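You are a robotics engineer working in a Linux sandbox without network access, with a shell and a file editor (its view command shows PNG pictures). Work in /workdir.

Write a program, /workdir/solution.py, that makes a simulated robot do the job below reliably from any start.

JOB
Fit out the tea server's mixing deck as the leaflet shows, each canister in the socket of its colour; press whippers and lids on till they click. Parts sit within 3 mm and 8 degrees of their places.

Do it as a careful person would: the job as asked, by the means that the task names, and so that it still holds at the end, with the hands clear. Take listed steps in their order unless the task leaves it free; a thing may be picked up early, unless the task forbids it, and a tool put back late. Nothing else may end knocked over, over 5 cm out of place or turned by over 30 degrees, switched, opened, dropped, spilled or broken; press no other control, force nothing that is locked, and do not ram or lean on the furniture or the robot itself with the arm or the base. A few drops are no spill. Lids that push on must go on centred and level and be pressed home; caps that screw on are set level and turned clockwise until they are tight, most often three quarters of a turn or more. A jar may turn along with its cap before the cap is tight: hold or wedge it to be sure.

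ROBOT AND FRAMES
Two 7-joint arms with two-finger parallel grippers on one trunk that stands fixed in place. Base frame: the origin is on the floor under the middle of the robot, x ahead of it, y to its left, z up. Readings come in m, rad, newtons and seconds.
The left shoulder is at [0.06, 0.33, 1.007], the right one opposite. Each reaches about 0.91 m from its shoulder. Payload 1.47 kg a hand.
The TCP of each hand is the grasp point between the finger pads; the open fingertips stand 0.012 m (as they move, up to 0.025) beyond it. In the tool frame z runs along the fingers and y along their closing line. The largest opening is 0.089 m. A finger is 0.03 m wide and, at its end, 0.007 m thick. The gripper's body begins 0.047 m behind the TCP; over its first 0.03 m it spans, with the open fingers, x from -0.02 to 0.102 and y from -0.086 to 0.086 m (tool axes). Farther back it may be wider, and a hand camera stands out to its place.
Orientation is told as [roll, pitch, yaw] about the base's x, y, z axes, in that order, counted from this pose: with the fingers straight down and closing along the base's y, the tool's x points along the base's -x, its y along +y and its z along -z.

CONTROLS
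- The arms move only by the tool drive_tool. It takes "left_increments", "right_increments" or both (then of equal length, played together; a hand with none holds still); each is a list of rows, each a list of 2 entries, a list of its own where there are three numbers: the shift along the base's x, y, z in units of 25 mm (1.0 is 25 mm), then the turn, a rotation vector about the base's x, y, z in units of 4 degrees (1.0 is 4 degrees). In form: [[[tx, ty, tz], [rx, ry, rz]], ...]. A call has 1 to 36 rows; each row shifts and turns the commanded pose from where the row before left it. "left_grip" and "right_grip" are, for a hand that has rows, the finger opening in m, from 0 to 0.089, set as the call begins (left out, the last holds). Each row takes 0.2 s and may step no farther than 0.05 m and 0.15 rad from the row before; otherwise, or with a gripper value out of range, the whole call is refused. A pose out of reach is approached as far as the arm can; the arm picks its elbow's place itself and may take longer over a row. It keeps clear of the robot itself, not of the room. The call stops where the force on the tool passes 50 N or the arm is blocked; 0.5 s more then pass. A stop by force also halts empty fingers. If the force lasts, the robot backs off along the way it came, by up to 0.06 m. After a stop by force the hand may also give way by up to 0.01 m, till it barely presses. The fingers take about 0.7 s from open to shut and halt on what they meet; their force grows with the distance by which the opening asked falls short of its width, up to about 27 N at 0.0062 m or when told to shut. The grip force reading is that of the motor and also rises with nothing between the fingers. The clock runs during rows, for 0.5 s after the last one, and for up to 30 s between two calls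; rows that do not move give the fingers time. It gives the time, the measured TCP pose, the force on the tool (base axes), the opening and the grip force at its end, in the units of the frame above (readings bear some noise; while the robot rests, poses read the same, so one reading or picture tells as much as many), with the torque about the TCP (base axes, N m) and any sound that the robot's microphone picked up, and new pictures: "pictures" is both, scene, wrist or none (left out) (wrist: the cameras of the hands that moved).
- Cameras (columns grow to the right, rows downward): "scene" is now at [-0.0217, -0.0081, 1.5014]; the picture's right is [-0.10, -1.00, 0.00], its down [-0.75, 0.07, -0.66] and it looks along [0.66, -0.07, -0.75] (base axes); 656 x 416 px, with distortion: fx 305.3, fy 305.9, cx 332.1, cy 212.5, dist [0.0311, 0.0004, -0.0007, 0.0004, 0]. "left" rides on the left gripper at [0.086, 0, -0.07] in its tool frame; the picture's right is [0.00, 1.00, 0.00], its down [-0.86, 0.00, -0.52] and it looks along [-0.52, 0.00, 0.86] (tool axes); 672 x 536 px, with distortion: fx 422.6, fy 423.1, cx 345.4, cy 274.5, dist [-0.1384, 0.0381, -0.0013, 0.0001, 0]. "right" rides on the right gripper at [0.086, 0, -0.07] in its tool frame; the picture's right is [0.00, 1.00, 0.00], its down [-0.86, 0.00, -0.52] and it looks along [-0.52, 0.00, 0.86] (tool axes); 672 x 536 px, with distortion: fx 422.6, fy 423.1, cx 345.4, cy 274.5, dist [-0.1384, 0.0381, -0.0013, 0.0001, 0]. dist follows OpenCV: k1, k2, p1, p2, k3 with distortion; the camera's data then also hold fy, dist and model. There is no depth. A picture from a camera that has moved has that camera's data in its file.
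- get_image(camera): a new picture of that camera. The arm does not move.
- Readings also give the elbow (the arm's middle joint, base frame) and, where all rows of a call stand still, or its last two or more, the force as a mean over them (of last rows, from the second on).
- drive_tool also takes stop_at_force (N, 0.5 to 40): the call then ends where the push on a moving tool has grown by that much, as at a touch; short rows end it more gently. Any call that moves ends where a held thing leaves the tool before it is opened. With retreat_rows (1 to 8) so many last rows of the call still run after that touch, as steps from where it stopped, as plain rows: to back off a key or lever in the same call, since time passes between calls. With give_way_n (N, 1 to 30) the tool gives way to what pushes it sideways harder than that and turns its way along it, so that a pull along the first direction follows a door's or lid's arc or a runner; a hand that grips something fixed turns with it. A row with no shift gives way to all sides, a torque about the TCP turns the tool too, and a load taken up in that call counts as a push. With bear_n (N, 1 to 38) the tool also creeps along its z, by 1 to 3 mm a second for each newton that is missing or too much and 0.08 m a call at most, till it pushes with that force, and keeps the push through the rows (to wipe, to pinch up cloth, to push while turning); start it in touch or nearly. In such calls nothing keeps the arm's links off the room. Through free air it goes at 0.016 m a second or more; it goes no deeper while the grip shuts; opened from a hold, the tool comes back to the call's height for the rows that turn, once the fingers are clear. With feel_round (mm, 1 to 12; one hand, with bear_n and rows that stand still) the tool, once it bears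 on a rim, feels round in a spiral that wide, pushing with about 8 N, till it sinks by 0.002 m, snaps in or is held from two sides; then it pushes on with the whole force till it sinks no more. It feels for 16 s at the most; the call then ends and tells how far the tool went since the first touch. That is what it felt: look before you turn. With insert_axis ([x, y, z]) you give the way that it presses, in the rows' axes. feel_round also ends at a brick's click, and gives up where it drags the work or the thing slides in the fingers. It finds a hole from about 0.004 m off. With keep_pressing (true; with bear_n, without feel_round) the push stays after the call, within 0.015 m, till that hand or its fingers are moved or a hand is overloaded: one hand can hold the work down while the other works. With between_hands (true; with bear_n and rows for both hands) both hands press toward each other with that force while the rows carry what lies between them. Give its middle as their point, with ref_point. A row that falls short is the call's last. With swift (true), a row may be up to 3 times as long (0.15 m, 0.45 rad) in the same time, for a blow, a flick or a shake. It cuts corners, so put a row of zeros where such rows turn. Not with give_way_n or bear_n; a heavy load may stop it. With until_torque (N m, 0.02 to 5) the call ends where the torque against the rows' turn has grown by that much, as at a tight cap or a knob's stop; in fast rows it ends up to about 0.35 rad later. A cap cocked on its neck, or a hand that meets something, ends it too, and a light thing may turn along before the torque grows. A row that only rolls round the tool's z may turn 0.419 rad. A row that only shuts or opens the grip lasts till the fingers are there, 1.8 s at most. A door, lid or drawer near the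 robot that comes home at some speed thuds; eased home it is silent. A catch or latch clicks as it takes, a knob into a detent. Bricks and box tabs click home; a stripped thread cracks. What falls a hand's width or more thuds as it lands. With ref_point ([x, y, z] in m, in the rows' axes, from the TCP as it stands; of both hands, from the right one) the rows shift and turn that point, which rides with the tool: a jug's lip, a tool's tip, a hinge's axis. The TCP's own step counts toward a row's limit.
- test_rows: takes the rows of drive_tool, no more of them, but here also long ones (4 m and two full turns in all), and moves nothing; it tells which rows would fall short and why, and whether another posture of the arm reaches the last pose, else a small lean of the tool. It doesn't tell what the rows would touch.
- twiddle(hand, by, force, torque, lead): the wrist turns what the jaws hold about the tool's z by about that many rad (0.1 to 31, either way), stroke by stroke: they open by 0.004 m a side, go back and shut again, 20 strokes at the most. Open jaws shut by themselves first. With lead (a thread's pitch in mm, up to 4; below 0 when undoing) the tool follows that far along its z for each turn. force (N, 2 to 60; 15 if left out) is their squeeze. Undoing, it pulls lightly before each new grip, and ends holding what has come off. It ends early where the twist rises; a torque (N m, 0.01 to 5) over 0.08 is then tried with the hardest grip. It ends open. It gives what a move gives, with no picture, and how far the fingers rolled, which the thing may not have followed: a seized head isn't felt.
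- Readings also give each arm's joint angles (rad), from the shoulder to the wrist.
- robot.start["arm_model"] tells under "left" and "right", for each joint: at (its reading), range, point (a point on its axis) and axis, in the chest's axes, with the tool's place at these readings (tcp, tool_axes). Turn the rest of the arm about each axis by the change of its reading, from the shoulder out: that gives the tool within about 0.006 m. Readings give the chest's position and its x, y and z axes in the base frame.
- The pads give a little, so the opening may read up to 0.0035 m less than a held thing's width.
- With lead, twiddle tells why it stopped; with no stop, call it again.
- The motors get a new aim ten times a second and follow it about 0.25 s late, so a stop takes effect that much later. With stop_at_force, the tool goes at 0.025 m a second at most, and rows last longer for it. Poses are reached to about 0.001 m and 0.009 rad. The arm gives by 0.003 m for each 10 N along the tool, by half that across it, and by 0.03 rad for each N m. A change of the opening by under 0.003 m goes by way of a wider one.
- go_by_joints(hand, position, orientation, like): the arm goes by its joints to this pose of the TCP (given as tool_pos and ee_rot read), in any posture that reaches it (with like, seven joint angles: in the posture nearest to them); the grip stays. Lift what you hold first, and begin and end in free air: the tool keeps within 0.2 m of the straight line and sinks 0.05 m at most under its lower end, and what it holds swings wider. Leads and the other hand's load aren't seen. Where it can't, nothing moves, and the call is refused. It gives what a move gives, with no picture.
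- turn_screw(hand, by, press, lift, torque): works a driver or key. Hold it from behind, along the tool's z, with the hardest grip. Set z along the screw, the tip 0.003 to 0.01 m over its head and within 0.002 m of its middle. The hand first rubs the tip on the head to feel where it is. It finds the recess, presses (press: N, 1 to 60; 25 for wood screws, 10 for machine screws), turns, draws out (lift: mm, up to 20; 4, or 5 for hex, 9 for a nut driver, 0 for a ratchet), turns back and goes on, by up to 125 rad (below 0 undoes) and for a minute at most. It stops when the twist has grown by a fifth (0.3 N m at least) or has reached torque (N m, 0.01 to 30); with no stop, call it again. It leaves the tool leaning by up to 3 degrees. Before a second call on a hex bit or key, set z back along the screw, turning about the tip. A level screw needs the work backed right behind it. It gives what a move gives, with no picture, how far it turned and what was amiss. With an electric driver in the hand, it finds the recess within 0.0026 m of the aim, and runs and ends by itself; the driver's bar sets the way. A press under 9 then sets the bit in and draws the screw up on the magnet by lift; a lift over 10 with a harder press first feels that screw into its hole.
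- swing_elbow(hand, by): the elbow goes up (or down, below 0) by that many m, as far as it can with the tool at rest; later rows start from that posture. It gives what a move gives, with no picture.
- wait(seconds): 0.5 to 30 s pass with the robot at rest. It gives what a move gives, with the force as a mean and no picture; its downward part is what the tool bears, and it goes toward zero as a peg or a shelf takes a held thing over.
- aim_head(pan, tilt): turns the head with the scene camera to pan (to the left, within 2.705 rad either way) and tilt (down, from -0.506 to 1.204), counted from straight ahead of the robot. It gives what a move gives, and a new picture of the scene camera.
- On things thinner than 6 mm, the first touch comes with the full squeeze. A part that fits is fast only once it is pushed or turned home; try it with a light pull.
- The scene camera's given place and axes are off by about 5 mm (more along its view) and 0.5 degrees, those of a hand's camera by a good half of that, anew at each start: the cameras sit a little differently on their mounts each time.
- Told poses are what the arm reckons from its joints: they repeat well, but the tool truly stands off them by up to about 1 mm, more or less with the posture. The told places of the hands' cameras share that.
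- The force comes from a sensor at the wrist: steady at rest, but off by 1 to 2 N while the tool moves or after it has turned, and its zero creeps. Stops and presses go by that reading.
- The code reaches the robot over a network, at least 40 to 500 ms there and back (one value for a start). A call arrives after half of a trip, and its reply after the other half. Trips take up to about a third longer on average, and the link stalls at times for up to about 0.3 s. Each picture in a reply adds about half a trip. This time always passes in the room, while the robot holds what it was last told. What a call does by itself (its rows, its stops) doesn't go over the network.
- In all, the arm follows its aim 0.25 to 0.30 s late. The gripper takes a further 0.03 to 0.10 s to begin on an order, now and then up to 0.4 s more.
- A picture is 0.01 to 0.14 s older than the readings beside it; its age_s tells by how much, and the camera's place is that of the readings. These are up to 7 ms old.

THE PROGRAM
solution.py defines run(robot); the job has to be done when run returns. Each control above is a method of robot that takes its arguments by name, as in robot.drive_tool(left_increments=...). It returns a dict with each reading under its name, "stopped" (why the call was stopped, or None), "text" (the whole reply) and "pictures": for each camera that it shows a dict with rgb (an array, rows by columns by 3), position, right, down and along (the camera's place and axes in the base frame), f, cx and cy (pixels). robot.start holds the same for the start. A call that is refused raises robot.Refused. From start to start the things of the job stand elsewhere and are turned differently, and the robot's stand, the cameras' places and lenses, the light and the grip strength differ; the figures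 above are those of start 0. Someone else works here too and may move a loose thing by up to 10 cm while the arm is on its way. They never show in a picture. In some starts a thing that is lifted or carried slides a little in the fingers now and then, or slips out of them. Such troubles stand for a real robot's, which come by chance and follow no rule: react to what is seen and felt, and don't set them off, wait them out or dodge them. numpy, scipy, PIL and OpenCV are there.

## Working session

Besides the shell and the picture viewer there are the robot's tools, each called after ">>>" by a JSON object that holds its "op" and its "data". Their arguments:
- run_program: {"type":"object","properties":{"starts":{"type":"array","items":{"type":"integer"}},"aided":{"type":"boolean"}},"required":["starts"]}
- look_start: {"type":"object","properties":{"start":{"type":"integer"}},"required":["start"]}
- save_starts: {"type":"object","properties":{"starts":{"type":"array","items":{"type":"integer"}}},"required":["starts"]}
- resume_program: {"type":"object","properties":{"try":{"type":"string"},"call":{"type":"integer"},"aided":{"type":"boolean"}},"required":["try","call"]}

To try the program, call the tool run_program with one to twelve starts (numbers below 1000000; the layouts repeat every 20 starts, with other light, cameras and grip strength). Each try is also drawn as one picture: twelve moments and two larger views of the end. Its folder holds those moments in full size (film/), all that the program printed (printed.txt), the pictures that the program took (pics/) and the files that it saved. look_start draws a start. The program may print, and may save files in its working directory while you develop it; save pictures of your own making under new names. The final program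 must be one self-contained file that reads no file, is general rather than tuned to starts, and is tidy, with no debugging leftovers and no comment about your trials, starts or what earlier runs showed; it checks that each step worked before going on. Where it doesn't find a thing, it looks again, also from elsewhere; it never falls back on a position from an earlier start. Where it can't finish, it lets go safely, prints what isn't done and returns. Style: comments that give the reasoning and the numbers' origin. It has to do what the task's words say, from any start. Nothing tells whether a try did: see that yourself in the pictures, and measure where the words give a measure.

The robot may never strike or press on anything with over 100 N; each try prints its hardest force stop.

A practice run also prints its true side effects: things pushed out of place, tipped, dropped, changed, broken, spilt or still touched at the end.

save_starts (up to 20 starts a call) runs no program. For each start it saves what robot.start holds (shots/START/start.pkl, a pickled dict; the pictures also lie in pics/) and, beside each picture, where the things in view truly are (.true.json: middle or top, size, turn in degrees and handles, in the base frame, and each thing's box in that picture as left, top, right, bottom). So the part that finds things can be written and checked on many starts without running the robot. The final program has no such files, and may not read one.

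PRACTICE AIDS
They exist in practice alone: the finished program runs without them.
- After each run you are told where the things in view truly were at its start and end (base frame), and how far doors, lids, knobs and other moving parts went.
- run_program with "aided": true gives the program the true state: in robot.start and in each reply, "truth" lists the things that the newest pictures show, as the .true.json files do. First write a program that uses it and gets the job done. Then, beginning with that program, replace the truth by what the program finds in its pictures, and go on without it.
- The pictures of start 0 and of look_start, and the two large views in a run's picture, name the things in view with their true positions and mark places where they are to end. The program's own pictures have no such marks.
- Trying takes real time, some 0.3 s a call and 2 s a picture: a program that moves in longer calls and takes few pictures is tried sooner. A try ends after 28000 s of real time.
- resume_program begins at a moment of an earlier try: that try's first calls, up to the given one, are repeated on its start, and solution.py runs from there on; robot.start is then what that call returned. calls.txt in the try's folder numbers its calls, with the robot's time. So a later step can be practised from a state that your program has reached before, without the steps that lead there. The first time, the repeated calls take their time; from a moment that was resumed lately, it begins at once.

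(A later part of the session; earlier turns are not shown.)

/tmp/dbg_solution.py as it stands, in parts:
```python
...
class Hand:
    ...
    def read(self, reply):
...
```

>>> {"op": "run_program", "data": {"starts": [410,411,412,413,414,415,416,417,418,419,420,421]}}

```text
start 410: the program ran to its end; ended at 784 s after 349 calls; force stops 0; side effects: none; picture: runs/026_start410/film.png
truly, at the start (base frame, m): mixing deck middle [0.682, -0.055, 0.77], turned -90.0 degrees; mixing bowl middle [0.562, -0.228, 0.767], turned -90.0 degrees; blue funnel middle [0.655, -0.227, 0.76], turned -90.0 degrees; green canister middle [0.579, 0.195, 0.791], turned -90.0 degrees; mixing bowl middle [0.563, -0.309, 0.767], turned -90.0 degrees; blue funnel middle [0.656, -0.309, 0.76], turned -90.0 degrees; brown canister middle [0.578, 0.277, 0.791], turned -90.0 degrees; mixing bowl middle [0.563, -0.391, 0.767], turned -90.0 degrees; blue funnel middle [0.656, -0.391, 0.76], turned -90.0 degrees; red canister middle [0.58, 0.113, 0.791], turned -90.0 degrees; yellow whipper middle [0.726, -0.226, 0.769], turned -90.0 degrees; canister lid middle [0.715, 0.114, 0.758], turned -90.0 degrees; yellow whipper middle [0.727, -0.308, 0.769], turned -90.0 degrees; canister lid middle [0.715, 0.196, 0.758], turned -90.0 degrees; yellow whipper middle [0.727, -0.39, 0.769], turned -90.0 degrees; canister lid middle [0.714, 0.278, 0.758], turned -90.0 degrees
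truly, at the end (base frame, m): mixing deck middle [0.682, -0.055, 0.77], turned -90.0 degrees; mixing bowl middle [0.635, 0.023, 0.787], turned -90.0 degrees; blue funnel middle [0.645, 0.022, 0.808], turned -88.0 degrees; green canister middle [0.698, 0.023, 0.811], turned -89.0 degrees; mixing bowl middle [0.636, -0.055, 0.787], turned -89.0 degrees; blue funnel middle [0.646, -0.056, 0.808], turned -90.0 degrees; brown canister middle [0.698, -0.054, 0.811], turned -90.0 degrees; mixing bowl middle [0.637, -0.134, 0.787], turned -88.0 degrees; blue funnel middle [0.647, -0.133, 0.808], turned -89.0 degrees; red canister middle [0.7, -0.132, 0.811], turned -90.0 degrees; yellow whipper middle [0.644, 0.023, 0.795], turned -89.0 degrees; canister lid middle [0.724, 0.023, 0.854], turned -89.0 degrees; yellow whipper middle [0.645, -0.055, 0.795], turned -89.0 degrees; canister lid middle [0.725, -0.132, 0.854], turned -90.0 degrees; yellow whipper middle [0.645, -0.133, 0.795], turned -90.0 degrees; canister lid middle [0.723, -0.053, 0.854], turned -90.0 degrees
Trouble: the bowl has slid in the fingers
Trouble: the canister has slid in the fingers
Trouble: the canister slipped out of the left hand
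Trouble: the lid has slid in the fingers
All parts are fitted.

start 411: the program ran to its end; ended at 762 s after 352 calls; force stops 0; side effects: none; picture: runs/026_start411/film.png
truly, at the start (base frame, m): mixing deck middle [0.692, -0.01, 0.77], turned -91.0 degrees; mixing bowl middle [0.569, -0.181, 0.767], turned -91.0 degrees; blue funnel middle [0.662, -0.182, 0.76], turned -91.0 degrees; green canister middle [0.594, 0.241, 0.791], turned -91.0 degrees; mixing bowl middle [0.568, -0.263, 0.767], turned -91.0 degrees; blue funnel middle [0.661, -0.264, 0.76], turned -91.0 degrees; brown canister middle [0.595, 0.323, 0.791], turned -91.0 degrees; mixing bowl middle [0.567, -0.345, 0.767], turned -91.0 degrees; blue funnel middle [0.66, -0.346, 0.76], turned -91.0 degrees; red canister middle [0.593, 0.159, 0.791], turned -91.0 degrees; yellow whipper middle [0.733, -0.183, 0.769], turned -91.0 degrees; canister lid middle [0.729, 0.157, 0.758], turned -91.0 degrees; yellow whipper middle [0.732, -0.265, 0.769], turned -91.0 degrees; canister lid middle [0.73, 0.239, 0.758], turned -91.0 degrees; yellow whipper middle [0.731, -0.347, 0.769], turned -91.0 degrees; canister lid middle [0.731, 0.321, 0.758], turned -91.0 degrees
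truly, at the end (base frame, m): mixing deck middle [0.692, -0.01, 0.77], turned -91.0 degrees; mixing bowl middle [0.646, -0.088, 0.787], turned -90.0 degrees; blue funnel middle [0.657, 0.069, 0.808], turned -90.0 degrees; green canister middle [0.709, 0.068, 0.811], turned -91.0 degrees; mixing bowl middle [0.647, 0.068, 0.787], turned -91.0 degrees; blue funnel middle [0.656, -0.01, 0.808], turned -91.0 degrees; brown canister middle [0.708, -0.01, 0.811], turned -91.0 degrees; mixing bowl middle [0.647, -0.01, 0.787], turned -91.0 degrees; blue funnel middle [0.655, -0.088, 0.808], turned -92.0 degrees; red canister middle [0.708, -0.088, 0.811], turned -91.0 degrees; yellow whipper middle [0.656, 0.068, 0.795], turned -91.0 degrees; canister lid middle [0.734, 0.068, 0.854], turned -91.0 degrees; yellow whipper middle [0.655, -0.01, 0.795], turned -91.0 degrees; canister lid middle [0.734, -0.088, 0.854], turned -91.0 degrees; yellow whipper middle [0.654, -0.088, 0.795], turned -93.0 degrees; canister lid middle [0.734, -0.01, 0.854], turned -91.0 degrees
Trouble: the bowl has slid in the fingers
Trouble: the whipper slipped out of the right hand
Trouble: the whipper has slid in the fingers
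Trouble: the lid has slid in the fingers
All parts are fitted.

start 412: the program ran to its end; ended at 587 s after 275 calls; force stops 0; side effects: none; picture: runs/026_start412/film.png
truly, at the start (base frame, m): mixing deck middle [0.69, -0.051, 0.77], turned -90.0 degrees; mixing bowl middle [0.568, -0.222, 0.767], turned -90.0 degrees; blue funnel middle [0.661, -0.223, 0.76], turned -90.0 degrees; green canister middle [0.59, 0.199, 0.791], turned -90.0 degrees; mixing bowl middle [0.568, -0.304, 0.767], turned -90.0 degrees; blue funnel middle [0.661, -0.305, 0.76], turned -90.0 degrees; brown canister middle [0.591, 0.281, 0.791], turned -90.0 degrees; mixing bowl middle [0.568, -0.386, 0.767], turned -90.0 degrees; blue funnel middle [0.661, -0.387, 0.76], turned -90.0 degrees; red canister middle [0.59, 0.117, 0.791], turned -90.0 degrees; yellow whipper middle [0.732, -0.223, 0.769], turned -90.0 degrees; canister lid middle [0.726, 0.117, 0.758], turned -90.0 degrees; yellow whipper middle [0.732, -0.305, 0.769], turned -90.0 degrees; canister lid middle [0.726, 0.199, 0.758], turned -90.0 degrees; yellow whipper middle [0.732, -0.387, 0.769], turned -90.0 degrees; canister lid middle [0.726, 0.281, 0.758], turned -90.0 degrees
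truly, at the end (base frame, m): mixing deck middle [0.69, -0.051, 0.77], turned -90.0 degrees; mixing bowl middle [0.645, 0.028, 0.787], turned -90.0 degrees; blue funnel middle [0.655, 0.028, 0.808], turned -90.0 degrees; green canister middle [0.707, 0.027, 0.811], turned -90.0 degrees; mixing bowl middle [0.644, -0.128, 0.787], turned -89.0 degrees; blue funnel middle [0.653, -0.128, 0.808], turned -81.0 degrees; brown canister middle [0.706, -0.052, 0.811], turned -90.0 degrees; mixing bowl middle [0.645, -0.051, 0.787], turned -90.0 degrees; blue funnel middle [0.655, -0.051, 0.808], turned -90.0 degrees; red canister middle [0.706, -0.129, 0.811], turned -90.0 degrees; yellow whipper middle [0.653, 0.027, 0.795], turned -90.0 degrees; canister lid middle [0.733, 0.027, 0.854], turned -90.0 degrees; yellow whipper middle [0.653, -0.051, 0.795], turned -90.0 degrees; canister lid middle [0.731, -0.129, 0.854], turned -90.0 degrees; yellow whipper middle [0.653, -0.129, 0.795], turned -90.0 degrees; canister lid middle [0.732, -0.052, 0.854], turned -90.0 degrees
Trouble: something has been moved
Trouble: the funnel slipped out of the right hand
All parts are fitted.

start 413: the program ran to its end; ended at 554 s after 250 calls; force stops 0; side effects: none; picture: runs/026_start413/film.png
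truly, at the start (base frame, m): mixing deck middle [0.693, -0.035, 0.77], turned -91.0 degrees; mixing bowl middle [0.57, -0.206, 0.767], turned -91.0 degrees; blue funnel middle [0.663, -0.207, 0.76], turned -91.0 degrees; green canister middle [0.596, 0.216, 0.791], turned -91.0 degrees; mixing bowl middle [0.569, -0.288, 0.767], turned -91.0 degrees; blue funnel middle [0.662, -0.289, 0.76], turned -91.0 degrees; brown canister middle [0.597, 0.298, 0.791], turned -91.0 degrees; mixing bowl middle [0.568, -0.37, 0.767], turned -91.0 degrees; blue funnel middle [0.661, -0.371, 0.76], turned -91.0 degrees; red canister middle [0.595, 0.134, 0.791], turned -91.0 degrees; yellow whipper middle [0.734, -0.208, 0.769], turned -91.0 degrees; canister lid middle [0.73, 0.132, 0.758], turned -91.0 degrees; yellow whipper middle [0.733, -0.29, 0.769], turned -91.0 degrees; canister lid middle [0.731, 0.214, 0.758], turned -91.0 degrees; yellow whipper middle [0.732, -0.372, 0.769], turned -91.0 degrees; canister lid middle [0.732, 0.296, 0.758], turned -91.0 degrees
truly, at the end (base frame, m): mixing deck middle [0.693, -0.035, 0.77], turned -91.0 degrees; mixing bowl middle [0.649, 0.044, 0.787], turned -91.0 degrees; blue funnel middle [0.659, 0.043, 0.808], turned -91.0 degrees; green canister middle [0.711, 0.043, 0.811], turned -91.0 degrees; mixing bowl middle [0.648, -0.035, 0.787], turned -91.0 degrees; blue funnel middle [0.658, -0.035, 0.808], turned -93.0 degrees; brown canister middle [0.71, -0.035, 0.811], turned -91.0 degrees; mixing bowl middle [0.647, -0.112, 0.787], turned -91.0 degrees; blue funnel middle [0.657, -0.113, 0.808], turned -93.0 degrees; red canister middle [0.709, -0.113, 0.811], turned -91.0 degrees; yellow whipper middle [0.657, 0.043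, 0.795], turned -91.0 degrees; canister lid middle [0.736, 0.043, 0.854], turned -90.0 degrees; yellow whipper middle [0.656, -0.035, 0.795], turned -91.0 degrees; canister lid middle [0.735, -0.113, 0.854], turned -91.0 degrees; yellow whipper middle [0.655, -0.113, 0.795], turned -92.0 degrees; canister lid middle [0.735, -0.035, 0.854], turned -91.0 degrees
All parts are fitted.

start 414: the program ran to its end; ended at 454 s after 236 calls; force stops 0; side effects: none; picture: runs/026_start414/film.png
truly, at the start (base frame, m): mixing deck middle [0.687, -0.032, 0.77], turned -90.0 degrees; mixing bowl middle [0.566, -0.203, 0.767], turned -90.0 degrees; blue funnel middle [0.659, -0.204, 0.76], turned -90.0 degrees; green canister middle [0.588, 0.219, 0.791], turned -90.0 degrees; mixing bowl middle [0.565, -0.285, 0.767], turned -90.0 degrees; blue funnel middle [0.658, -0.286, 0.76], turned -90.0 degrees; brown canister middle [0.588, 0.301, 0.791], turned -90.0 degrees; mixing bowl middle [0.565, -0.367, 0.767], turned -90.0 degrees; blue funnel middle [0.658, -0.368, 0.76], turned -90.0 degrees; red canister middle [0.587, 0.137, 0.791], turned -90.0 degrees; yellow whipper middle [0.73, -0.204, 0.769], turned -90.0 degrees; canister lid middle [0.723, 0.136, 0.758], turned -90.0 degrees; yellow whipper middle [0.729, -0.286, 0.769], turned -90.0 degrees; canister lid middle [0.723, 0.218, 0.758], turned -90.0 degrees; yellow whipper middle [0.729, -0.368, 0.769], turned -90.0 degrees; canister lid middle [0.724, 0.3, 0.758], turned -90.0 degrees
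truly, at the end (base frame, m): mixing deck middle [0.687, -0.032, 0.77], turned -90.0 degrees; mixing bowl middle [0.642, 0.046, 0.787], turned -90.0 degrees; blue funnel middle [0.652, 0.046, 0.808], turned -90.0 degrees; green canister middle [0.705, 0.047, 0.811], turned -90.0 degrees; mixing bowl middle [0.642, -0.031, 0.787], turned -92.0 degrees; blue funnel middle [0.652, -0.031, 0.808], turned -91.0 degrees; brown canister middle [0.704, -0.031, 0.811], turned -90.0 degrees; mixing bowl middle [0.642, -0.11, 0.787], turned -89.0 degrees; blue funnel middle [0.651, -0.11, 0.808], turned -91.0 degrees; red canister middle [0.704, -0.109, 0.811], turned -90.0 degrees; yellow whipper middle [0.651, 0.046, 0.795], turned -90.0 degrees; canister lid middle [0.73, 0.047, 0.854], turned -90.0 degrees; yellow whipper middle [0.65, -0.032, 0.795], turned -91.0 degrees; canister lid middle [0.73, -0.109, 0.854], turned -90.0 degrees; yellow whipper middle [0.65, -0.11, 0.795], turned -91.0 degrees; canister lid middle [0.73, -0.031, 0.854], turned -90.0 degrees
All parts are fitted.

start 415: the program ran to its end; ended at 601 s after 264 calls; force stops 0; side effects: none; picture: runs/026_start415/film.png
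truly, at the start (base frame, m): mixing deck middle [0.683, -0.037, 0.77], turned -91.0 degrees; mixing bowl middle [0.56, -0.207, 0.767], turned -91.0 degrees; blue funnel middle [0.653, -0.208, 0.76], turned -91.0 degrees; green canister middle [0.586, 0.215, 0.791], turned -91.0 degrees; mixing bowl middle [0.558, -0.289, 0.767], turned -91.0 degrees; blue funnel middle [0.651, -0.29, 0.76], turned -91.0 degrees; brown canister middle [0.588, 0.297, 0.791], turned -91.0 degrees; mixing bowl middle [0.557, -0.371, 0.767], turned -91.0 degrees; blue funnel middle [0.65, -0.372, 0.76], turned -91.0 degrees; red canister middle [0.585, 0.133, 0.791], turned -91.0 degrees; yellow whipper middle [0.724, -0.209, 0.769], turned -91.0 degrees; canister lid middle [0.721, 0.131, 0.758], turned -91.0 degrees; yellow whipper middle [0.722, -0.291, 0.769], turned -91.0 degrees; canister lid middle [0.722, 0.213, 0.758], turned -91.0 degrees; yellow whipper middle [0.721, -0.373, 0.769], turned -91.0 degrees; canister lid middle [0.723, 0.295, 0.758], turned -91.0 degrees
truly, at the end (base frame, m): mixing deck middle [0.683, -0.036, 0.77], turned -91.0 degrees; mixing bowl middle [0.639, 0.042, 0.787], turned -91.0 degrees; blue funnel middle [0.648, 0.042, 0.808], turned -91.0 degrees; green canister middle [0.702, 0.042, 0.811], turned -91.0 degrees; mixing bowl middle [0.638, -0.036, 0.787], turned -91.0 degrees; blue funnel middle [0.647, -0.035, 0.808], turned -91.0 degrees; brown canister middle [0.7, -0.036, 0.811], turned -91.0 degrees; mixing bowl middle [0.637, -0.114, 0.787], turned -91.0 degrees; blue funnel middle [0.646, -0.114, 0.808], turned -91.0 degrees; red canister middle [0.699, -0.114, 0.811], turned -91.0 degrees; yellow whipper middle [0.648, 0.042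, 0.795], turned -91.0 degrees; canister lid middle [0.727, 0.041, 0.854], turned -91.0 degrees; yellow whipper middle [0.646, -0.036, 0.795], turned -92.0 degrees; canister lid middle [0.724, -0.114, 0.854], turned -91.0 degrees; yellow whipper middle [0.645, -0.114, 0.795], turned -92.0 degrees; canister lid middle [0.726, -0.037, 0.854], turned -91.0 degrees
Trouble: the canister slipped out of the left hand
All parts are fitted.

start 416: the program ran to its end; ended at 438 s after 232 calls; force stops 0; side effects: none; picture: runs/026_start416/film.png
truly, at the start (base frame, m): mixing deck middle [0.686, -0.004, 0.77], turned -90.0 degrees; mixing bowl middle [0.565, -0.175, 0.767], turned -90.0 degrees; blue funnel middle [0.658, -0.176, 0.76], turned -90.0 degrees; green canister middle [0.587, 0.247, 0.791], turned -90.0 degrees; mixing bowl middle [0.564, -0.257, 0.767], turned -90.0 degrees; blue funnel middle [0.657, -0.258, 0.76], turned -90.0 degrees; brown canister middle [0.587, 0.329, 0.791], turned -90.0 degrees; mixing bowl middle [0.564, -0.339, 0.767], turned -90.0 degrees; blue funnel middle [0.657, -0.34, 0.76], turned -90.0 degrees; red canister middle [0.587, 0.165, 0.791], turned -90.0 degrees; yellow whipper middle [0.729, -0.176, 0.769], turned -90.0 degrees; canister lid middle [0.722, 0.164, 0.758], turned -90.0 degrees; yellow whipper middle [0.728, -0.258, 0.769], turned -90.0 degrees; canister lid middle [0.723, 0.246, 0.758], turned -90.0 degrees; yellow whipper middle [0.728, -0.34, 0.769], turned -90.0 degrees; canister lid middle [0.723, 0.328, 0.758], turned -90.0 degrees
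truly, at the end (base frame, m): mixing deck middle [0.686, -0.004, 0.77], turned -90.0 degrees; mixing bowl middle [0.641, 0.075, 0.787], turned -91.0 degrees; blue funnel middle [0.651, 0.075, 0.808], turned -91.0 degrees; green canister middle [0.704, 0.074, 0.811], turned -90.0 degrees; mixing bowl middle [0.641, -0.003, 0.787], turned -90.0 degrees; blue funnel middle [0.651, -0.003, 0.808], turned -90.0 degrees; brown canister middle [0.704, -0.004, 0.811], turned -90.0 degrees; mixing bowl middle [0.641, -0.081, 0.787], turned -91.0 degrees; blue funnel middle [0.65, -0.081, 0.808], turned -91.0 degrees; red canister middle [0.703, -0.081, 0.811], turned -90.0 degrees; yellow whipper middle [0.65, 0.074, 0.795], turned -91.0 degrees; canister lid middle [0.73, 0.074, 0.854], turned -90.0 degrees; yellow whipper middle [0.649, -0.004, 0.795], turned -91.0 degrees; canister lid middle [0.728, -0.081, 0.854], turned -90.0 degrees; yellow whipper middle [0.649, -0.082, 0.795], turned -91.0 degrees; canister lid middle [0.729, -0.004, 0.854], turned -90.0 degrees
All parts are fitted.

start 417: the program ran to its end; ended at 580 s after 280 calls; force stops 0; side effects: none; picture: runs/026_start417/film.png
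truly, at the start (base frame, m): mixing deck middle [0.695, -0.03, 0.77], turned -90.0 degrees; mixing bowl middle [0.574, -0.202, 0.767], turned -90.0 degrees; blue funnel middle [0.667, -0.202, 0.76], turned -90.0 degrees; green canister middle [0.594, 0.22, 0.791], turned -90.0 degrees; mixing bowl middle [0.574, -0.284, 0.767], turned -90.0 degrees; blue funnel middle [0.667, -0.284, 0.76], turned -90.0 degrees; brown canister middle [0.594, 0.302, 0.791], turned -90.0 degrees; mixing bowl middle [0.574, -0.366, 0.767], turned -90.0 degrees; blue funnel middle [0.667, -0.366, 0.76], turned -90.0 degrees; red canister middle [0.594, 0.138, 0.791], turned -90.0 degrees; yellow whipper middle [0.738, -0.202, 0.769], turned -90.0 degrees; canister lid middle [0.73, 0.138, 0.758], turned -90.0 degrees; yellow whipper middle [0.738, -0.284, 0.769], turned -90.0 degrees; canister lid middle [0.73, 0.22, 0.758], turned -90.0 degrees; yellow whipper middle [0.738, -0.366, 0.769], turned -90.0 degrees; canister lid middle [0.73, 0.302, 0.758], turned -90.0 degrees
truly, at the end (base frame, m): mixing deck middle [0.695, -0.03, 0.77], turned -90.0 degrees; mixing bowl middle [0.65, 0.048, 0.787], turned -90.0 degrees; blue funnel middle [0.66, 0.048, 0.808], turned -92.0 degrees; green canister middle [0.712, 0.048, 0.811], turned -90.0 degrees; mixing bowl middle [0.65, -0.03, 0.787], turned -90.0 degrees; blue funnel middle [0.66, -0.031, 0.808], turned -90.0 degrees; brown canister middle [0.712, -0.031, 0.811], turned -90.0 degrees; mixing bowl middle [0.65, -0.108, 0.787], turned -90.0 degrees; blue funnel middle [0.659, -0.109, 0.808], turned -91.0 degrees; red canister middle [0.712, -0.108, 0.811], turned -90.0 degrees; yellow whipper middle [0.658, 0.048, 0.795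], turned -90.0 degrees; canister lid middle [0.738, 0.048, 0.854], turned -90.0 degrees; yellow whipper middle [0.658, -0.03, 0.795], turned -90.0 degrees; canister lid middle [0.738, -0.108, 0.854], turned -90.0 degrees; yellow whipper middle [0.658, -0.108, 0.795], turned -91.0 degrees; canister lid middle [0.738, -0.031, 0.854], turned -90.0 degrees
Trouble: the lid has slid in the fingers
All parts are fitted.

start 418: the program ran to its end; ended at 522 s after 238 calls; force stops 0; side effects: none; picture: runs/026_start418/film.png
truly, at the start (base frame, m): mixing deck middle [0.687, -0.032, 0.77], turned -89.0 degrees; mixing bowl middle [0.57, -0.207, 0.767], turned -89.0 degrees; blue funnel middle [0.663, -0.204, 0.76], turned -89.0 degrees; green canister middle [0.581, 0.216, 0.791], turned -89.0 degrees; mixing bowl middle [0.572, -0.289, 0.767], turned -89.0 degrees; blue funnel middle [0.665, -0.286, 0.76], turned -89.0 degrees; brown canister middle [0.579, 0.298, 0.791], turned -89.0 degrees; mixing bowl middle [0.574, -0.371, 0.767], turned -89.0 degrees; blue funnel middle [0.667, -0.368, 0.76], turned -89.0 degrees; red canister middle [0.583, 0.134, 0.791], turned -89.0 degrees; yellow whipper middle [0.734, -0.203, 0.769], turned -89.0 degrees; canister lid middle [0.718, 0.137, 0.758], turned -89.0 degrees; yellow whipper middle [0.736, -0.285, 0.769], turned -89.0 degrees; canister lid middle [0.716, 0.219, 0.758], turned -89.0 degrees; yellow whipper middle [0.738, -0.367, 0.769], turned -89.0 degrees; canister lid middle [0.714, 0.301, 0.758], turned -89.0 degrees
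truly, at the end (base frame, m): mixing deck middle [0.687, -0.032, 0.77], turned -89.0 degrees; mixing bowl middle [0.64, 0.045, 0.787], turned -89.0 degrees; blue funnel middle [0.648, 0.044, 0.808], turned -89.0 degrees; green canister middle [0.702, 0.047, 0.811], turned -89.0 degrees; mixing bowl middle [0.642, -0.034, 0.787], turned -87.0 degrees; blue funnel middle [0.652, -0.034, 0.808], turned -87.0 degrees; brown canister middle [0.703, -0.031, 0.811], turned -89.0 degrees; mixing bowl middle [0.643, -0.112, 0.787], turned -86.0 degrees; blue funnel middle [0.652, -0.111, 0.808], turned -86.0 degrees; red canister middle [0.706, -0.109, 0.811], turned -89.0 degrees; yellow whipper middle [0.648, 0.045, 0.795], turned -88.0 degrees; canister lid middle [0.728, 0.048, 0.854], turned -88.0 degrees; yellow whipper middle [0.65, -0.033, 0.795], turned -88.0 degrees; canister lid middle [0.731, -0.108, 0.854], turned -88.0 degrees; yellow whipper middle [0.652, -0.111, 0.795], turned -88.0 degrees; canister lid middle [0.729, -0.031, 0.854], turned -88.0 degrees
All parts are fitted.

start 419: the program ran to its end; ended at 581 s after 266 calls; force stops 0; side effects: none; picture: runs/026_start419/film.png
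truly, at the start (base frame, m): mixing deck middle [0.691, -0.072, 0.77], turned -90.0 degrees; mixing bowl middle [0.57, -0.244, 0.767], turned -90.0 degrees; blue funnel middle [0.663, -0.244, 0.76], turned -90.0 degrees; green canister middle [0.59, 0.178, 0.791], turned -90.0 degrees; mixing bowl middle [0.57, -0.326, 0.767], turned -90.0 degrees; blue funnel middle [0.663, -0.326, 0.76], turned -90.0 degrees; brown canister middle [0.59, 0.26, 0.791], turned -90.0 degrees; mixing bowl middle [0.57, -0.408, 0.767], turned -90.0 degrees; blue funnel middle [0.663, -0.408, 0.76], turned -90.0 degrees; red canister middle [0.59, 0.096, 0.791], turned -90.0 degrees; yellow whipper middle [0.734, -0.244, 0.769], turned -90.0 degrees; canister lid middle [0.726, 0.096, 0.758], turned -90.0 degrees; yellow whipper middle [0.734, -0.326, 0.769], turned -90.0 degrees; canister lid middle [0.726, 0.178, 0.758], turned -90.0 degrees; yellow whipper middle [0.734, -0.408, 0.769], turned -90.0 degrees; canister lid middle [0.726, 0.26, 0.758], turned -90.0 degrees
truly, at the end (base frame, m): mixing deck middle [0.691, -0.072, 0.77], turned -90.0 degrees; mixing bowl middle [0.646, -0.15, 0.787], turned -89.0 degrees; blue funnel middle [0.655, 0.005, 0.808], turned -89.0 degrees; green canister middle [0.707, 0.007, 0.811], turned -90.0 degrees; mixing bowl middle [0.646, -0.072, 0.787], turned -88.0 degrees; blue funnel middle [0.655, -0.072, 0.808], turned -89.0 degrees; brown canister middle [0.707, -0.072, 0.811], turned -90.0 degrees; mixing bowl middle [0.646, 0.006, 0.787], turned -90.0 degrees; blue funnel middle [0.654, -0.15, 0.808], turned -90.0 degrees; red canister middle [0.708, -0.15, 0.811], turned -90.0 degrees; yellow whipper middle [0.654, 0.006, 0.795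], turned -90.0 degrees; canister lid middle [0.732, 0.007, 0.854], turned -90.0 degrees; yellow whipper middle [0.654, -0.072, 0.795], turned -90.0 degrees; canister lid middle [0.734, -0.15, 0.854], turned -90.0 degrees; yellow whipper middle [0.654, -0.15, 0.795], turned -94.0 degrees; canister lid middle [0.733, -0.071, 0.854], turned -89.0 degrees
Trouble: the bowl is no longer where it was
All parts are fitted.

start 420: the program ran to its end; ended at 595 s after 249 calls; force stops 0; side effects: none; picture: runs/026_start420/film.png
truly, at the start (base frame, m): mixing deck middle [0.695, -0.03, 0.77], turned -90.0 degrees; mixing bowl middle [0.574, -0.202, 0.767], turned -90.0 degrees; blue funnel middle [0.667, -0.202, 0.76], turned -90.0 degrees; green canister middle [0.594, 0.22, 0.791], turned -90.0 degrees; mixing bowl middle [0.574, -0.284, 0.767], turned -90.0 degrees; blue funnel middle [0.667, -0.284, 0.76], turned -90.0 degrees; brown canister middle [0.594, 0.302, 0.791], turned -90.0 degrees; mixing bowl middle [0.574, -0.366, 0.767], turned -90.0 degrees; blue funnel middle [0.667, -0.366, 0.76], turned -90.0 degrees; red canister middle [0.594, 0.138, 0.791], turned -90.0 degrees; yellow whipper middle [0.738, -0.202, 0.769], turned -90.0 degrees; canister lid middle [0.73, 0.138, 0.758], turned -90.0 degrees; yellow whipper middle [0.738, -0.284, 0.769], turned -90.0 degrees; canister lid middle [0.73, 0.22, 0.758], turned -90.0 degrees; yellow whipper middle [0.738, -0.366, 0.769], turned -90.0 degrees; canister lid middle [0.73, 0.302, 0.758], turned -90.0 degrees
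truly, at the end (base frame, m): mixing deck middle [0.695, -0.03, 0.77], turned -90.0 degrees; mixing bowl middle [0.65, 0.048, 0.787], turned -91.0 degrees; blue funnel middle [0.659, 0.048, 0.808], turned -90.0 degrees; green canister middle [0.712, 0.048, 0.811], turned -90.0 degrees; mixing bowl middle [0.65, -0.108, 0.787], turned -90.0 degrees; blue funnel middle [0.66, -0.029, 0.808], turned -89.0 degrees; brown canister middle [0.711, -0.03, 0.811], turned -90.0 degrees; mixing bowl middle [0.65, -0.03, 0.787], turned -89.0 degrees; blue funnel middle [0.658, -0.108, 0.808], turned -91.0 degrees; red canister middle [0.712, -0.107, 0.811], turned -90.0 degrees; yellow whipper middle [0.658, 0.048, 0.795], turned -90.0 degrees; canister lid middle [0.737, 0.048, 0.854], turned -90.0 degrees; yellow whipper middle [0.658, -0.03, 0.795], turned -90.0 degrees; canister lid middle [0.737, -0.107, 0.854], turned -90.0 degrees; yellow whipper middle [0.658, -0.108, 0.795], turned -90.0 degrees; canister lid middle [0.737, -0.03, 0.854], turned -90.0 degrees
Trouble: something has been moved
All parts are fitted.

start 421: the program ran to its end; ended at 580 s after 294 calls; force stops 0; side effects: none; picture: runs/026_start421/film.png
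truly, at the start (base frame, m): mixing deck middle [0.691, -0.016, 0.77], turned -91.0 degrees; mixing bowl middle [0.566, -0.186, 0.767], turned -91.0 degrees; blue funnel middle [0.659, -0.188, 0.76], turned -91.0 degrees; green canister middle [0.594, 0.236, 0.791], turned -91.0 degrees; mixing bowl middle [0.565, -0.268, 0.767], turned -91.0 degrees; blue funnel middle [0.658, -0.27, 0.76], turned -91.0 degrees; brown canister middle [0.596, 0.318, 0.791], turned -91.0 degrees; mixing bowl middle [0.564, -0.35, 0.767], turned -91.0 degrees; blue funnel middle [0.657, -0.352, 0.76], turned -91.0 degrees; red canister middle [0.593, 0.154, 0.791], turned -91.0 degrees; yellow whipper middle [0.73, -0.189, 0.769], turned -91.0 degrees; canister lid middle [0.728, 0.151, 0.758], turned -91.0 degrees; yellow whipper middle [0.729, -0.271, 0.769], turned -91.0 degrees; canister lid middle [0.73, 0.233, 0.758], turned -91.0 degrees; yellow whipper middle [0.728, -0.353, 0.769], turned -91.0 degrees; canister lid middle [0.731, 0.315, 0.758], turned -91.0 degrees
truly, at the end (base frame, m): mixing deck middle [0.691, -0.016, 0.77], turned -91.0 degrees; mixing bowl middle [0.647, 0.063, 0.787], turned -92.0 degrees; blue funnel middle [0.656, 0.063, 0.808], turned -92.0 degrees; green canister middle [0.709, 0.062, 0.811], turned -91.0 degrees; mixing bowl middle [0.645, -0.015, 0.787], turned -91.0 degrees; blue funnel middle [0.655, -0.015, 0.808], turned -91.0 degrees; brown canister middle [0.707, -0.016, 0.811], turned -91.0 degrees; mixing bowl middle [0.644, -0.093, 0.787], turned -92.0 degrees; blue funnel middle [0.653, -0.092, 0.808], turned -93.0 degrees; red canister middle [0.705, -0.094, 0.811], turned -91.0 degrees; yellow whipper middle [0.655, 0.063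, 0.795], turned -92.0 degrees; canister lid middle [0.735, 0.061, 0.854], turned -91.0 degrees; yellow whipper middle [0.654, -0.015, 0.795], turned -92.0 degrees; canister lid middle [0.731, -0.094, 0.854], turned -91.0 degrees; yellow whipper middle [0.652, -0.093, 0.795], turned -96.0 degrees; canister lid middle [0.733, -0.016, 0.854], turned -91.0 degrees
Trouble: the bowl has slid in the fingers
Trouble: the canister slipped out of the right hand
All parts are fitted.
```

```bash
cd /workdir/dev && ls ../runs/026_start410 && cat > end26.py <<'EOF'
import numpy as np
# reported end poses (mm, degrees), lane by lane: deck | bowls | funnels | green, brown, red canister | whippers | lids
T='''410 682 -55 -90|635 23 -90 636 -55 -89 637 -134 -88|645 22 -88 646 -56 -90 647 -133 -89|698 23 -89 698 -54 -90 700 -132 -90|644 23 -89 645 -55 -89 645 -133 -90|724 23 -89 723 -53 -90 725 -132 -90
411 692 -10 -91|647 68 -91 647 -10 -91 646 -88 -90|657 69 -90 656 -10 -91 655 -88 -92|709 68 -91 708 -10 -91 708 -88 -91|656 68 -91 655 -10 -91 654 -88 -93|734 68 -91 734 -10 -91 734 -88 -91
412 690 -51 -90|645 28 -90 645 -51 -90 644 -128 -89|655 28 -90 655 -51 -90 653 -128 -81|707 27 -90 706 -52 -90 706 -129 -90|653 27 -90 653 -51 -90 653 -129 -90|733 27 -90 732 -52 -90 731 -129 -90
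413 693 -35 -91|649 44 -91 648 -35 -91 647 -112 -91|659 43 -91 658 -35 -93 657 -113 -93|711 43 -91 710 -35 -91 709 -113 -91|657 43 -91 656 -35 -91 655 -113 -92|736 43 -90 735 -35 -91 735 -113 -91
414 687 -32 -90|642 46 -90 642 -31 -92 642 -110 -89|652 46 -90 652 -31 -91 651 -110 -91|705 47 -90 704 -31 -90 704 -109 -90|651 46 -90 650 -32 -91 650 -110 -91|730 47 -90 730 -31 -90 730 -109 -90
415 683 -36 -91|639 42 -91 638 -36 -91 637 -114 -91|648 42 -91 647 -35 -91 646 -114 -91|702 42 -91 700 -36 -91 699 -114 -91|648 42 -91 646 -36 -92 645 -114 -92|727 41 -91 726 -37 -91 724 -114 -91
416 686 -4 -90|641 75 -91 641 -3 -90 641 -81 -91|651 75 -91 651 -3 -90 650 -81 -91|704 74 -90 704 -4 -90 703 -81 -90|650 74 -91 649 -4 -91 649 -82 -91|730 74 -90 729 -4 -90 728 -81 -90
417 695 -30 -90|650 48 -90 650 -30 -90 650 -108 -90|660 48 -92 660 -31 -90 659 -109 -91|712 48 -90 712 -31 -90 712 -108 -90|658 48 -90 658 -30 -90 658 -108 -91|738 48 -90 738 -31 -90 738 -108 -90
418 687 -32 -89|640 45 -89 642 -34 -87 643 -112 -86|648 44 -89 652 -34 -87 652 -111 -86|702 47 -89 703 -31 -89 706 -109 -89|648 45 -88 650 -33 -88 652 -111 -88|728 48 -88 729 -31 -88 731 -108 -88
419 691 -72 -90|646 6 -90 646 -72 -88 646 -150 -89|655 5 -89 655 -72 -89 654 -150 -90|707 7 -90 707 -72 -90 708 -150 -90|654 6 -90 654 -72 -90 654 -150 -94|732 7 -90 733 -71 -89 734 -150 -90
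420 695 -30 -90|650 48 -91 650 -30 -89 650 -108 -90|659 48 -90 660 -29 -89 658 -108 -91|712 48 -90 711 -30 -90 712 -107 -90|658 48 -90 658 -30 -90 658 -108 -90|737 48 -90 737 -30 -90 737 -107 -90
421 691 -16 -91|647 63 -92 645 -15 -91 644 -93 -92|656 63 -92 655 -15 -91 653 -92 -93|709 62 -91 707 -16 -91 705 -94 -91|655 63 -92 654 -15 -92 652 -93 -96|735 61 -91 733 -16 -91 731 -94 -91'''
EOF
sed -n '/^for l in/,$p' end23.py >> end26.py; python3 end26.py
```

```text
calls.txt
film
film.png
pics
printed.txt
solution.py
410 bowl 1.4mm 2deg | funnel 2.0mm 2deg | can 1.8mm 1deg | whip 1.0mm 1deg | lid 2.2mm 1deg
411 bowl 1.6mm 1deg | funnel 1.5mm 1deg | can 0.9mm 0deg | whip 0.7mm 2deg | lid 1.5mm 0deg
412 bowl 1.4mm 1deg | funnel 2.2mm 9deg | can 1.1mm 0deg | whip 0.0mm 0deg | lid 1.0mm 0deg
413 bowl 1.4mm 0deg | funnel 2.4mm 2deg | can 0.9mm 0deg | whip 0.7mm 1deg | lid 1.5mm 1deg
414 bowl 1.4mm 2deg | funnel 2.2mm 1deg | can 1.8mm 0deg | whip 1.0mm 1deg | lid 1.4mm 0deg
415 bowl 1.6mm 0deg | funnel 1.5mm 0deg | can 1.2mm 0deg | whip 0.9mm 1deg | lid 1.0mm 0deg
416 bowl 1.4mm 1deg | funnel 2.2mm 1deg | can 1.5mm 0deg | whip 1.0mm 1deg | lid 2.0mm 0deg
417 bowl 1.0mm 0deg | funnel 2.2mm 2deg | can 1.1mm 0deg | whip 0.0mm 1deg | lid 1.4mm 0deg
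418 bowl 1.6mm 3deg | funnel 2.4mm 3deg | can 1.3mm 0deg | whip 0.7mm 1deg | lid 1.4mm 1deg
419 bowl 1.0mm 2deg | funnel 1.4mm 1deg | can 1.1mm 0deg | whip 0.0mm 4deg | lid 1.4mm 1deg
420 bowl 1.0mm 1deg | funnel 2.2mm 1deg | can 1.1mm 0deg | whip 0.0mm 0deg | lid 1.0mm 0deg
421 bowl 0.7mm 1deg | funnel 1.4mm 2deg | can 1.2mm 0deg | whip 0.7mm 5deg | lid 1.0mm 0deg
```

View /workdir/runs/026_start412/film.png

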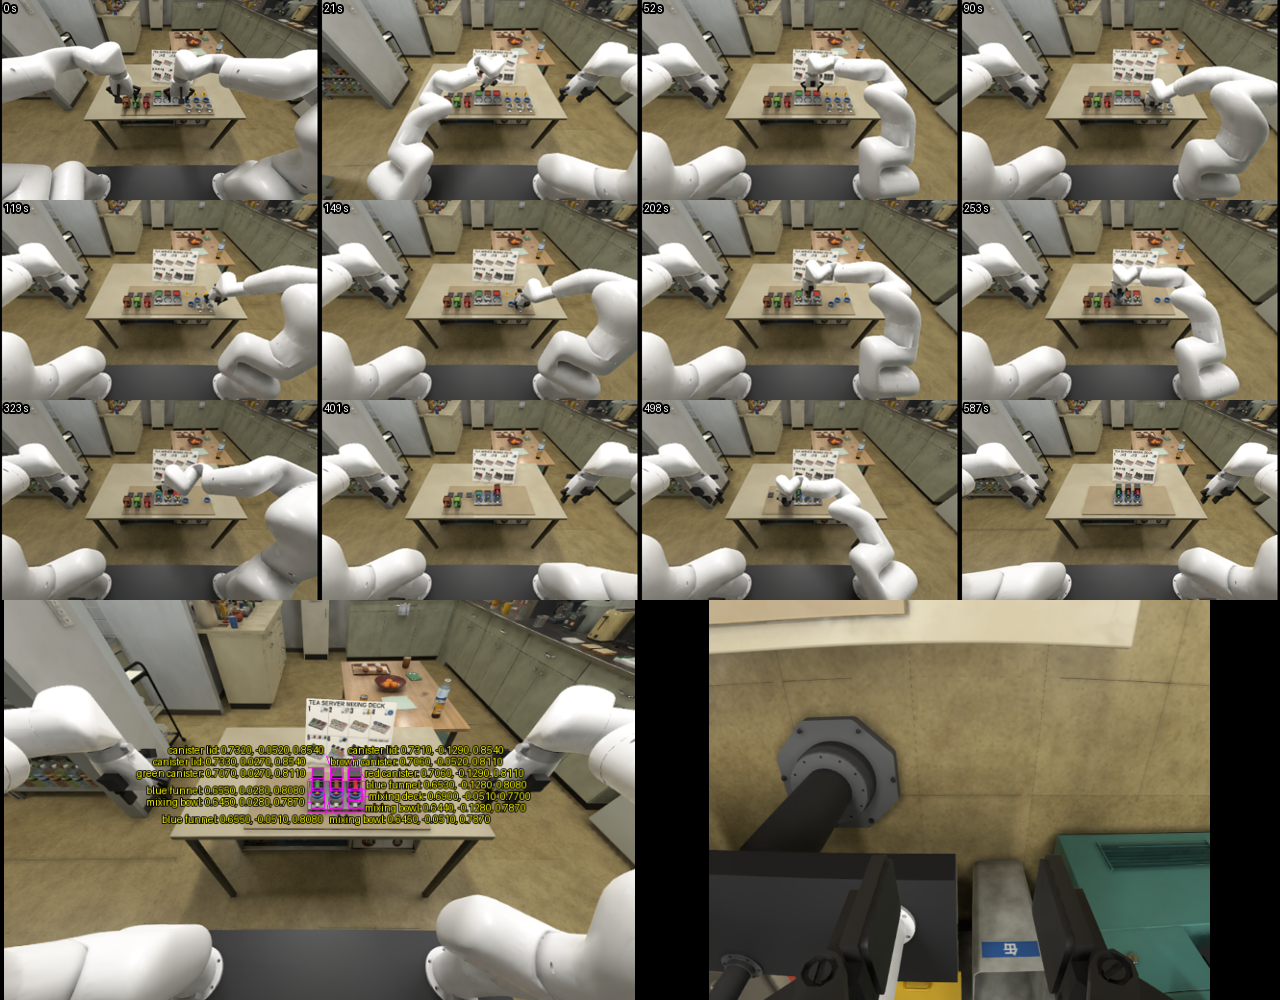

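```bash
cd /workdir/dev && cat > t49.py <<'EOF'
import glob,re,numpy as np,collections
C=collections.defaultdict(list); P=collections.defaultdict(list); Hh=collections.defaultdict(list); S=collections.defaultdict(list)
for f in sorted(glob.glob('/workdir/runs/02[01245]_*/log.txt')):
    kind=None
    for l in open(f):
        w=l.split()
        if w[2]=='==': kind=w[3]
        vs=[np.array(x.split(),float) for x in re.findall(r'\[([-0-9. ]+)\]',l)]
        if w[2]=='check': C[kind].append(vs[0][:3])
        if w[2]=='push' and w[3]=='6': P[kind].append(np.r_[vs[0],vs[1]])
        if w[2]=='hold': Hh[kind].append(vs[0][:3])
        if w[2]=='seat': S[kind].append(vs[0][:3])
np.set_printoptions(precision=2,suppress=True)
for k in ('bowl','whipper','funnel','canister','lid'):
    print(k,len(C[k]),'check',np.mean(C[k],0),np.std(C[k],0),'push',np.mean(P[k],0),'hold',np.median(Hh[k],0),'seat',np.mean(S[k],0))
import io,contextlib
for name in ('end23','end26'):
    src=open(name+'.py').read(); ns={}; exec(src[:src.index('for l in')],ns); O=collections.defaultdict(list)
    for l in ns['T'].splitlines():
        g=[np.array(x.split(),float) for x in l.split('|')]; st,x,y,a=g[0]; c,s=np.cos(np.radians(a+90)),np.sin(np.radians(a+90))
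        for n,px,v in zip(('bowl','funnel','can','whip','lid'),(-45.9,-37,16.4,-37,42),g[1:]):
            v=v.reshape(3,3); Q=np.array([[x+c*px-s*py,y+s*px+c*py] for py in (78,0,-78)]); O[n]+=list(v[:,:2]-Q)
    print(name,{n:(np.mean(v,0).round(2).tolist(),np.std(v,0).round(2).tolist()) for n,v in O.items()})
EOF
python3 t49.py
```

```text
bowl 135 check [ 0.6  -0.02  0.1 ] [0.36 0.31 0.23] push [ 0.28  0.16 -0.24 -0.98 -0.55  2.86] hold [-0.3  0.   0.2] seat [ 0.03 -0.01 -0.04]
whipper 132 check [-0.09 -0.1   0.61] [0.25 0.24 0.31] push [0.2  0.05 2.47 0.24 0.06 0.35] hold [-0.1  0.1 -0.2] seat [ 0.08 -0.05 -0.02]
funnel 132 check [ 0.22 -0.1  -0.06] [0.45 0.48 0.22] push [ 0.38  0.3  -0.23 -0.67 -0.37  3.24] hold [-0.2 -0.1  0. ] seat [0.82 0.04 0.14]
canister 132 check [ 0.08 -0.02  0.41] [0.44 0.43 0.36] push [ 0.07 -0.05  0.44 -1.26  0.22  2.61] hold [ 0.1  0.2 -0.4] seat [0.04 0.   0.05]
lid 132 check [-0.33  0.08 -0.65] [0.46 0.45 0.48] push [ 0.1  -0.22  0.04 -0.72  0.11  2.61] hold [-0.1  0.1  0.5] seat [-0.25 -0.04  0.47]
end23 {'bowl': ([0.48, -0.17], [0.65, 0.54]), 'funnel': ([0.86, -0.33], [0.81, 0.62]), 'can': ([0.57, 0.27], [0.46, 0.53]), 'whip': ([-0.0, -0.16], [0.38, 0.52]), 'lid': ([0.45, 0.27], [0.63, 0.6])}
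end26 {'bowl': ([0.67, -0.06], [0.49, 0.63]), 'funnel': ([1.19, -0.08], [0.76, 0.76]), 'can': ([0.38, 0.32], [0.72, 0.49]), 'whip': ([0.03, -0.16], [0.39, 0.31]), 'lid': ([0.36, 0.46], [0.76, 0.64])}
```

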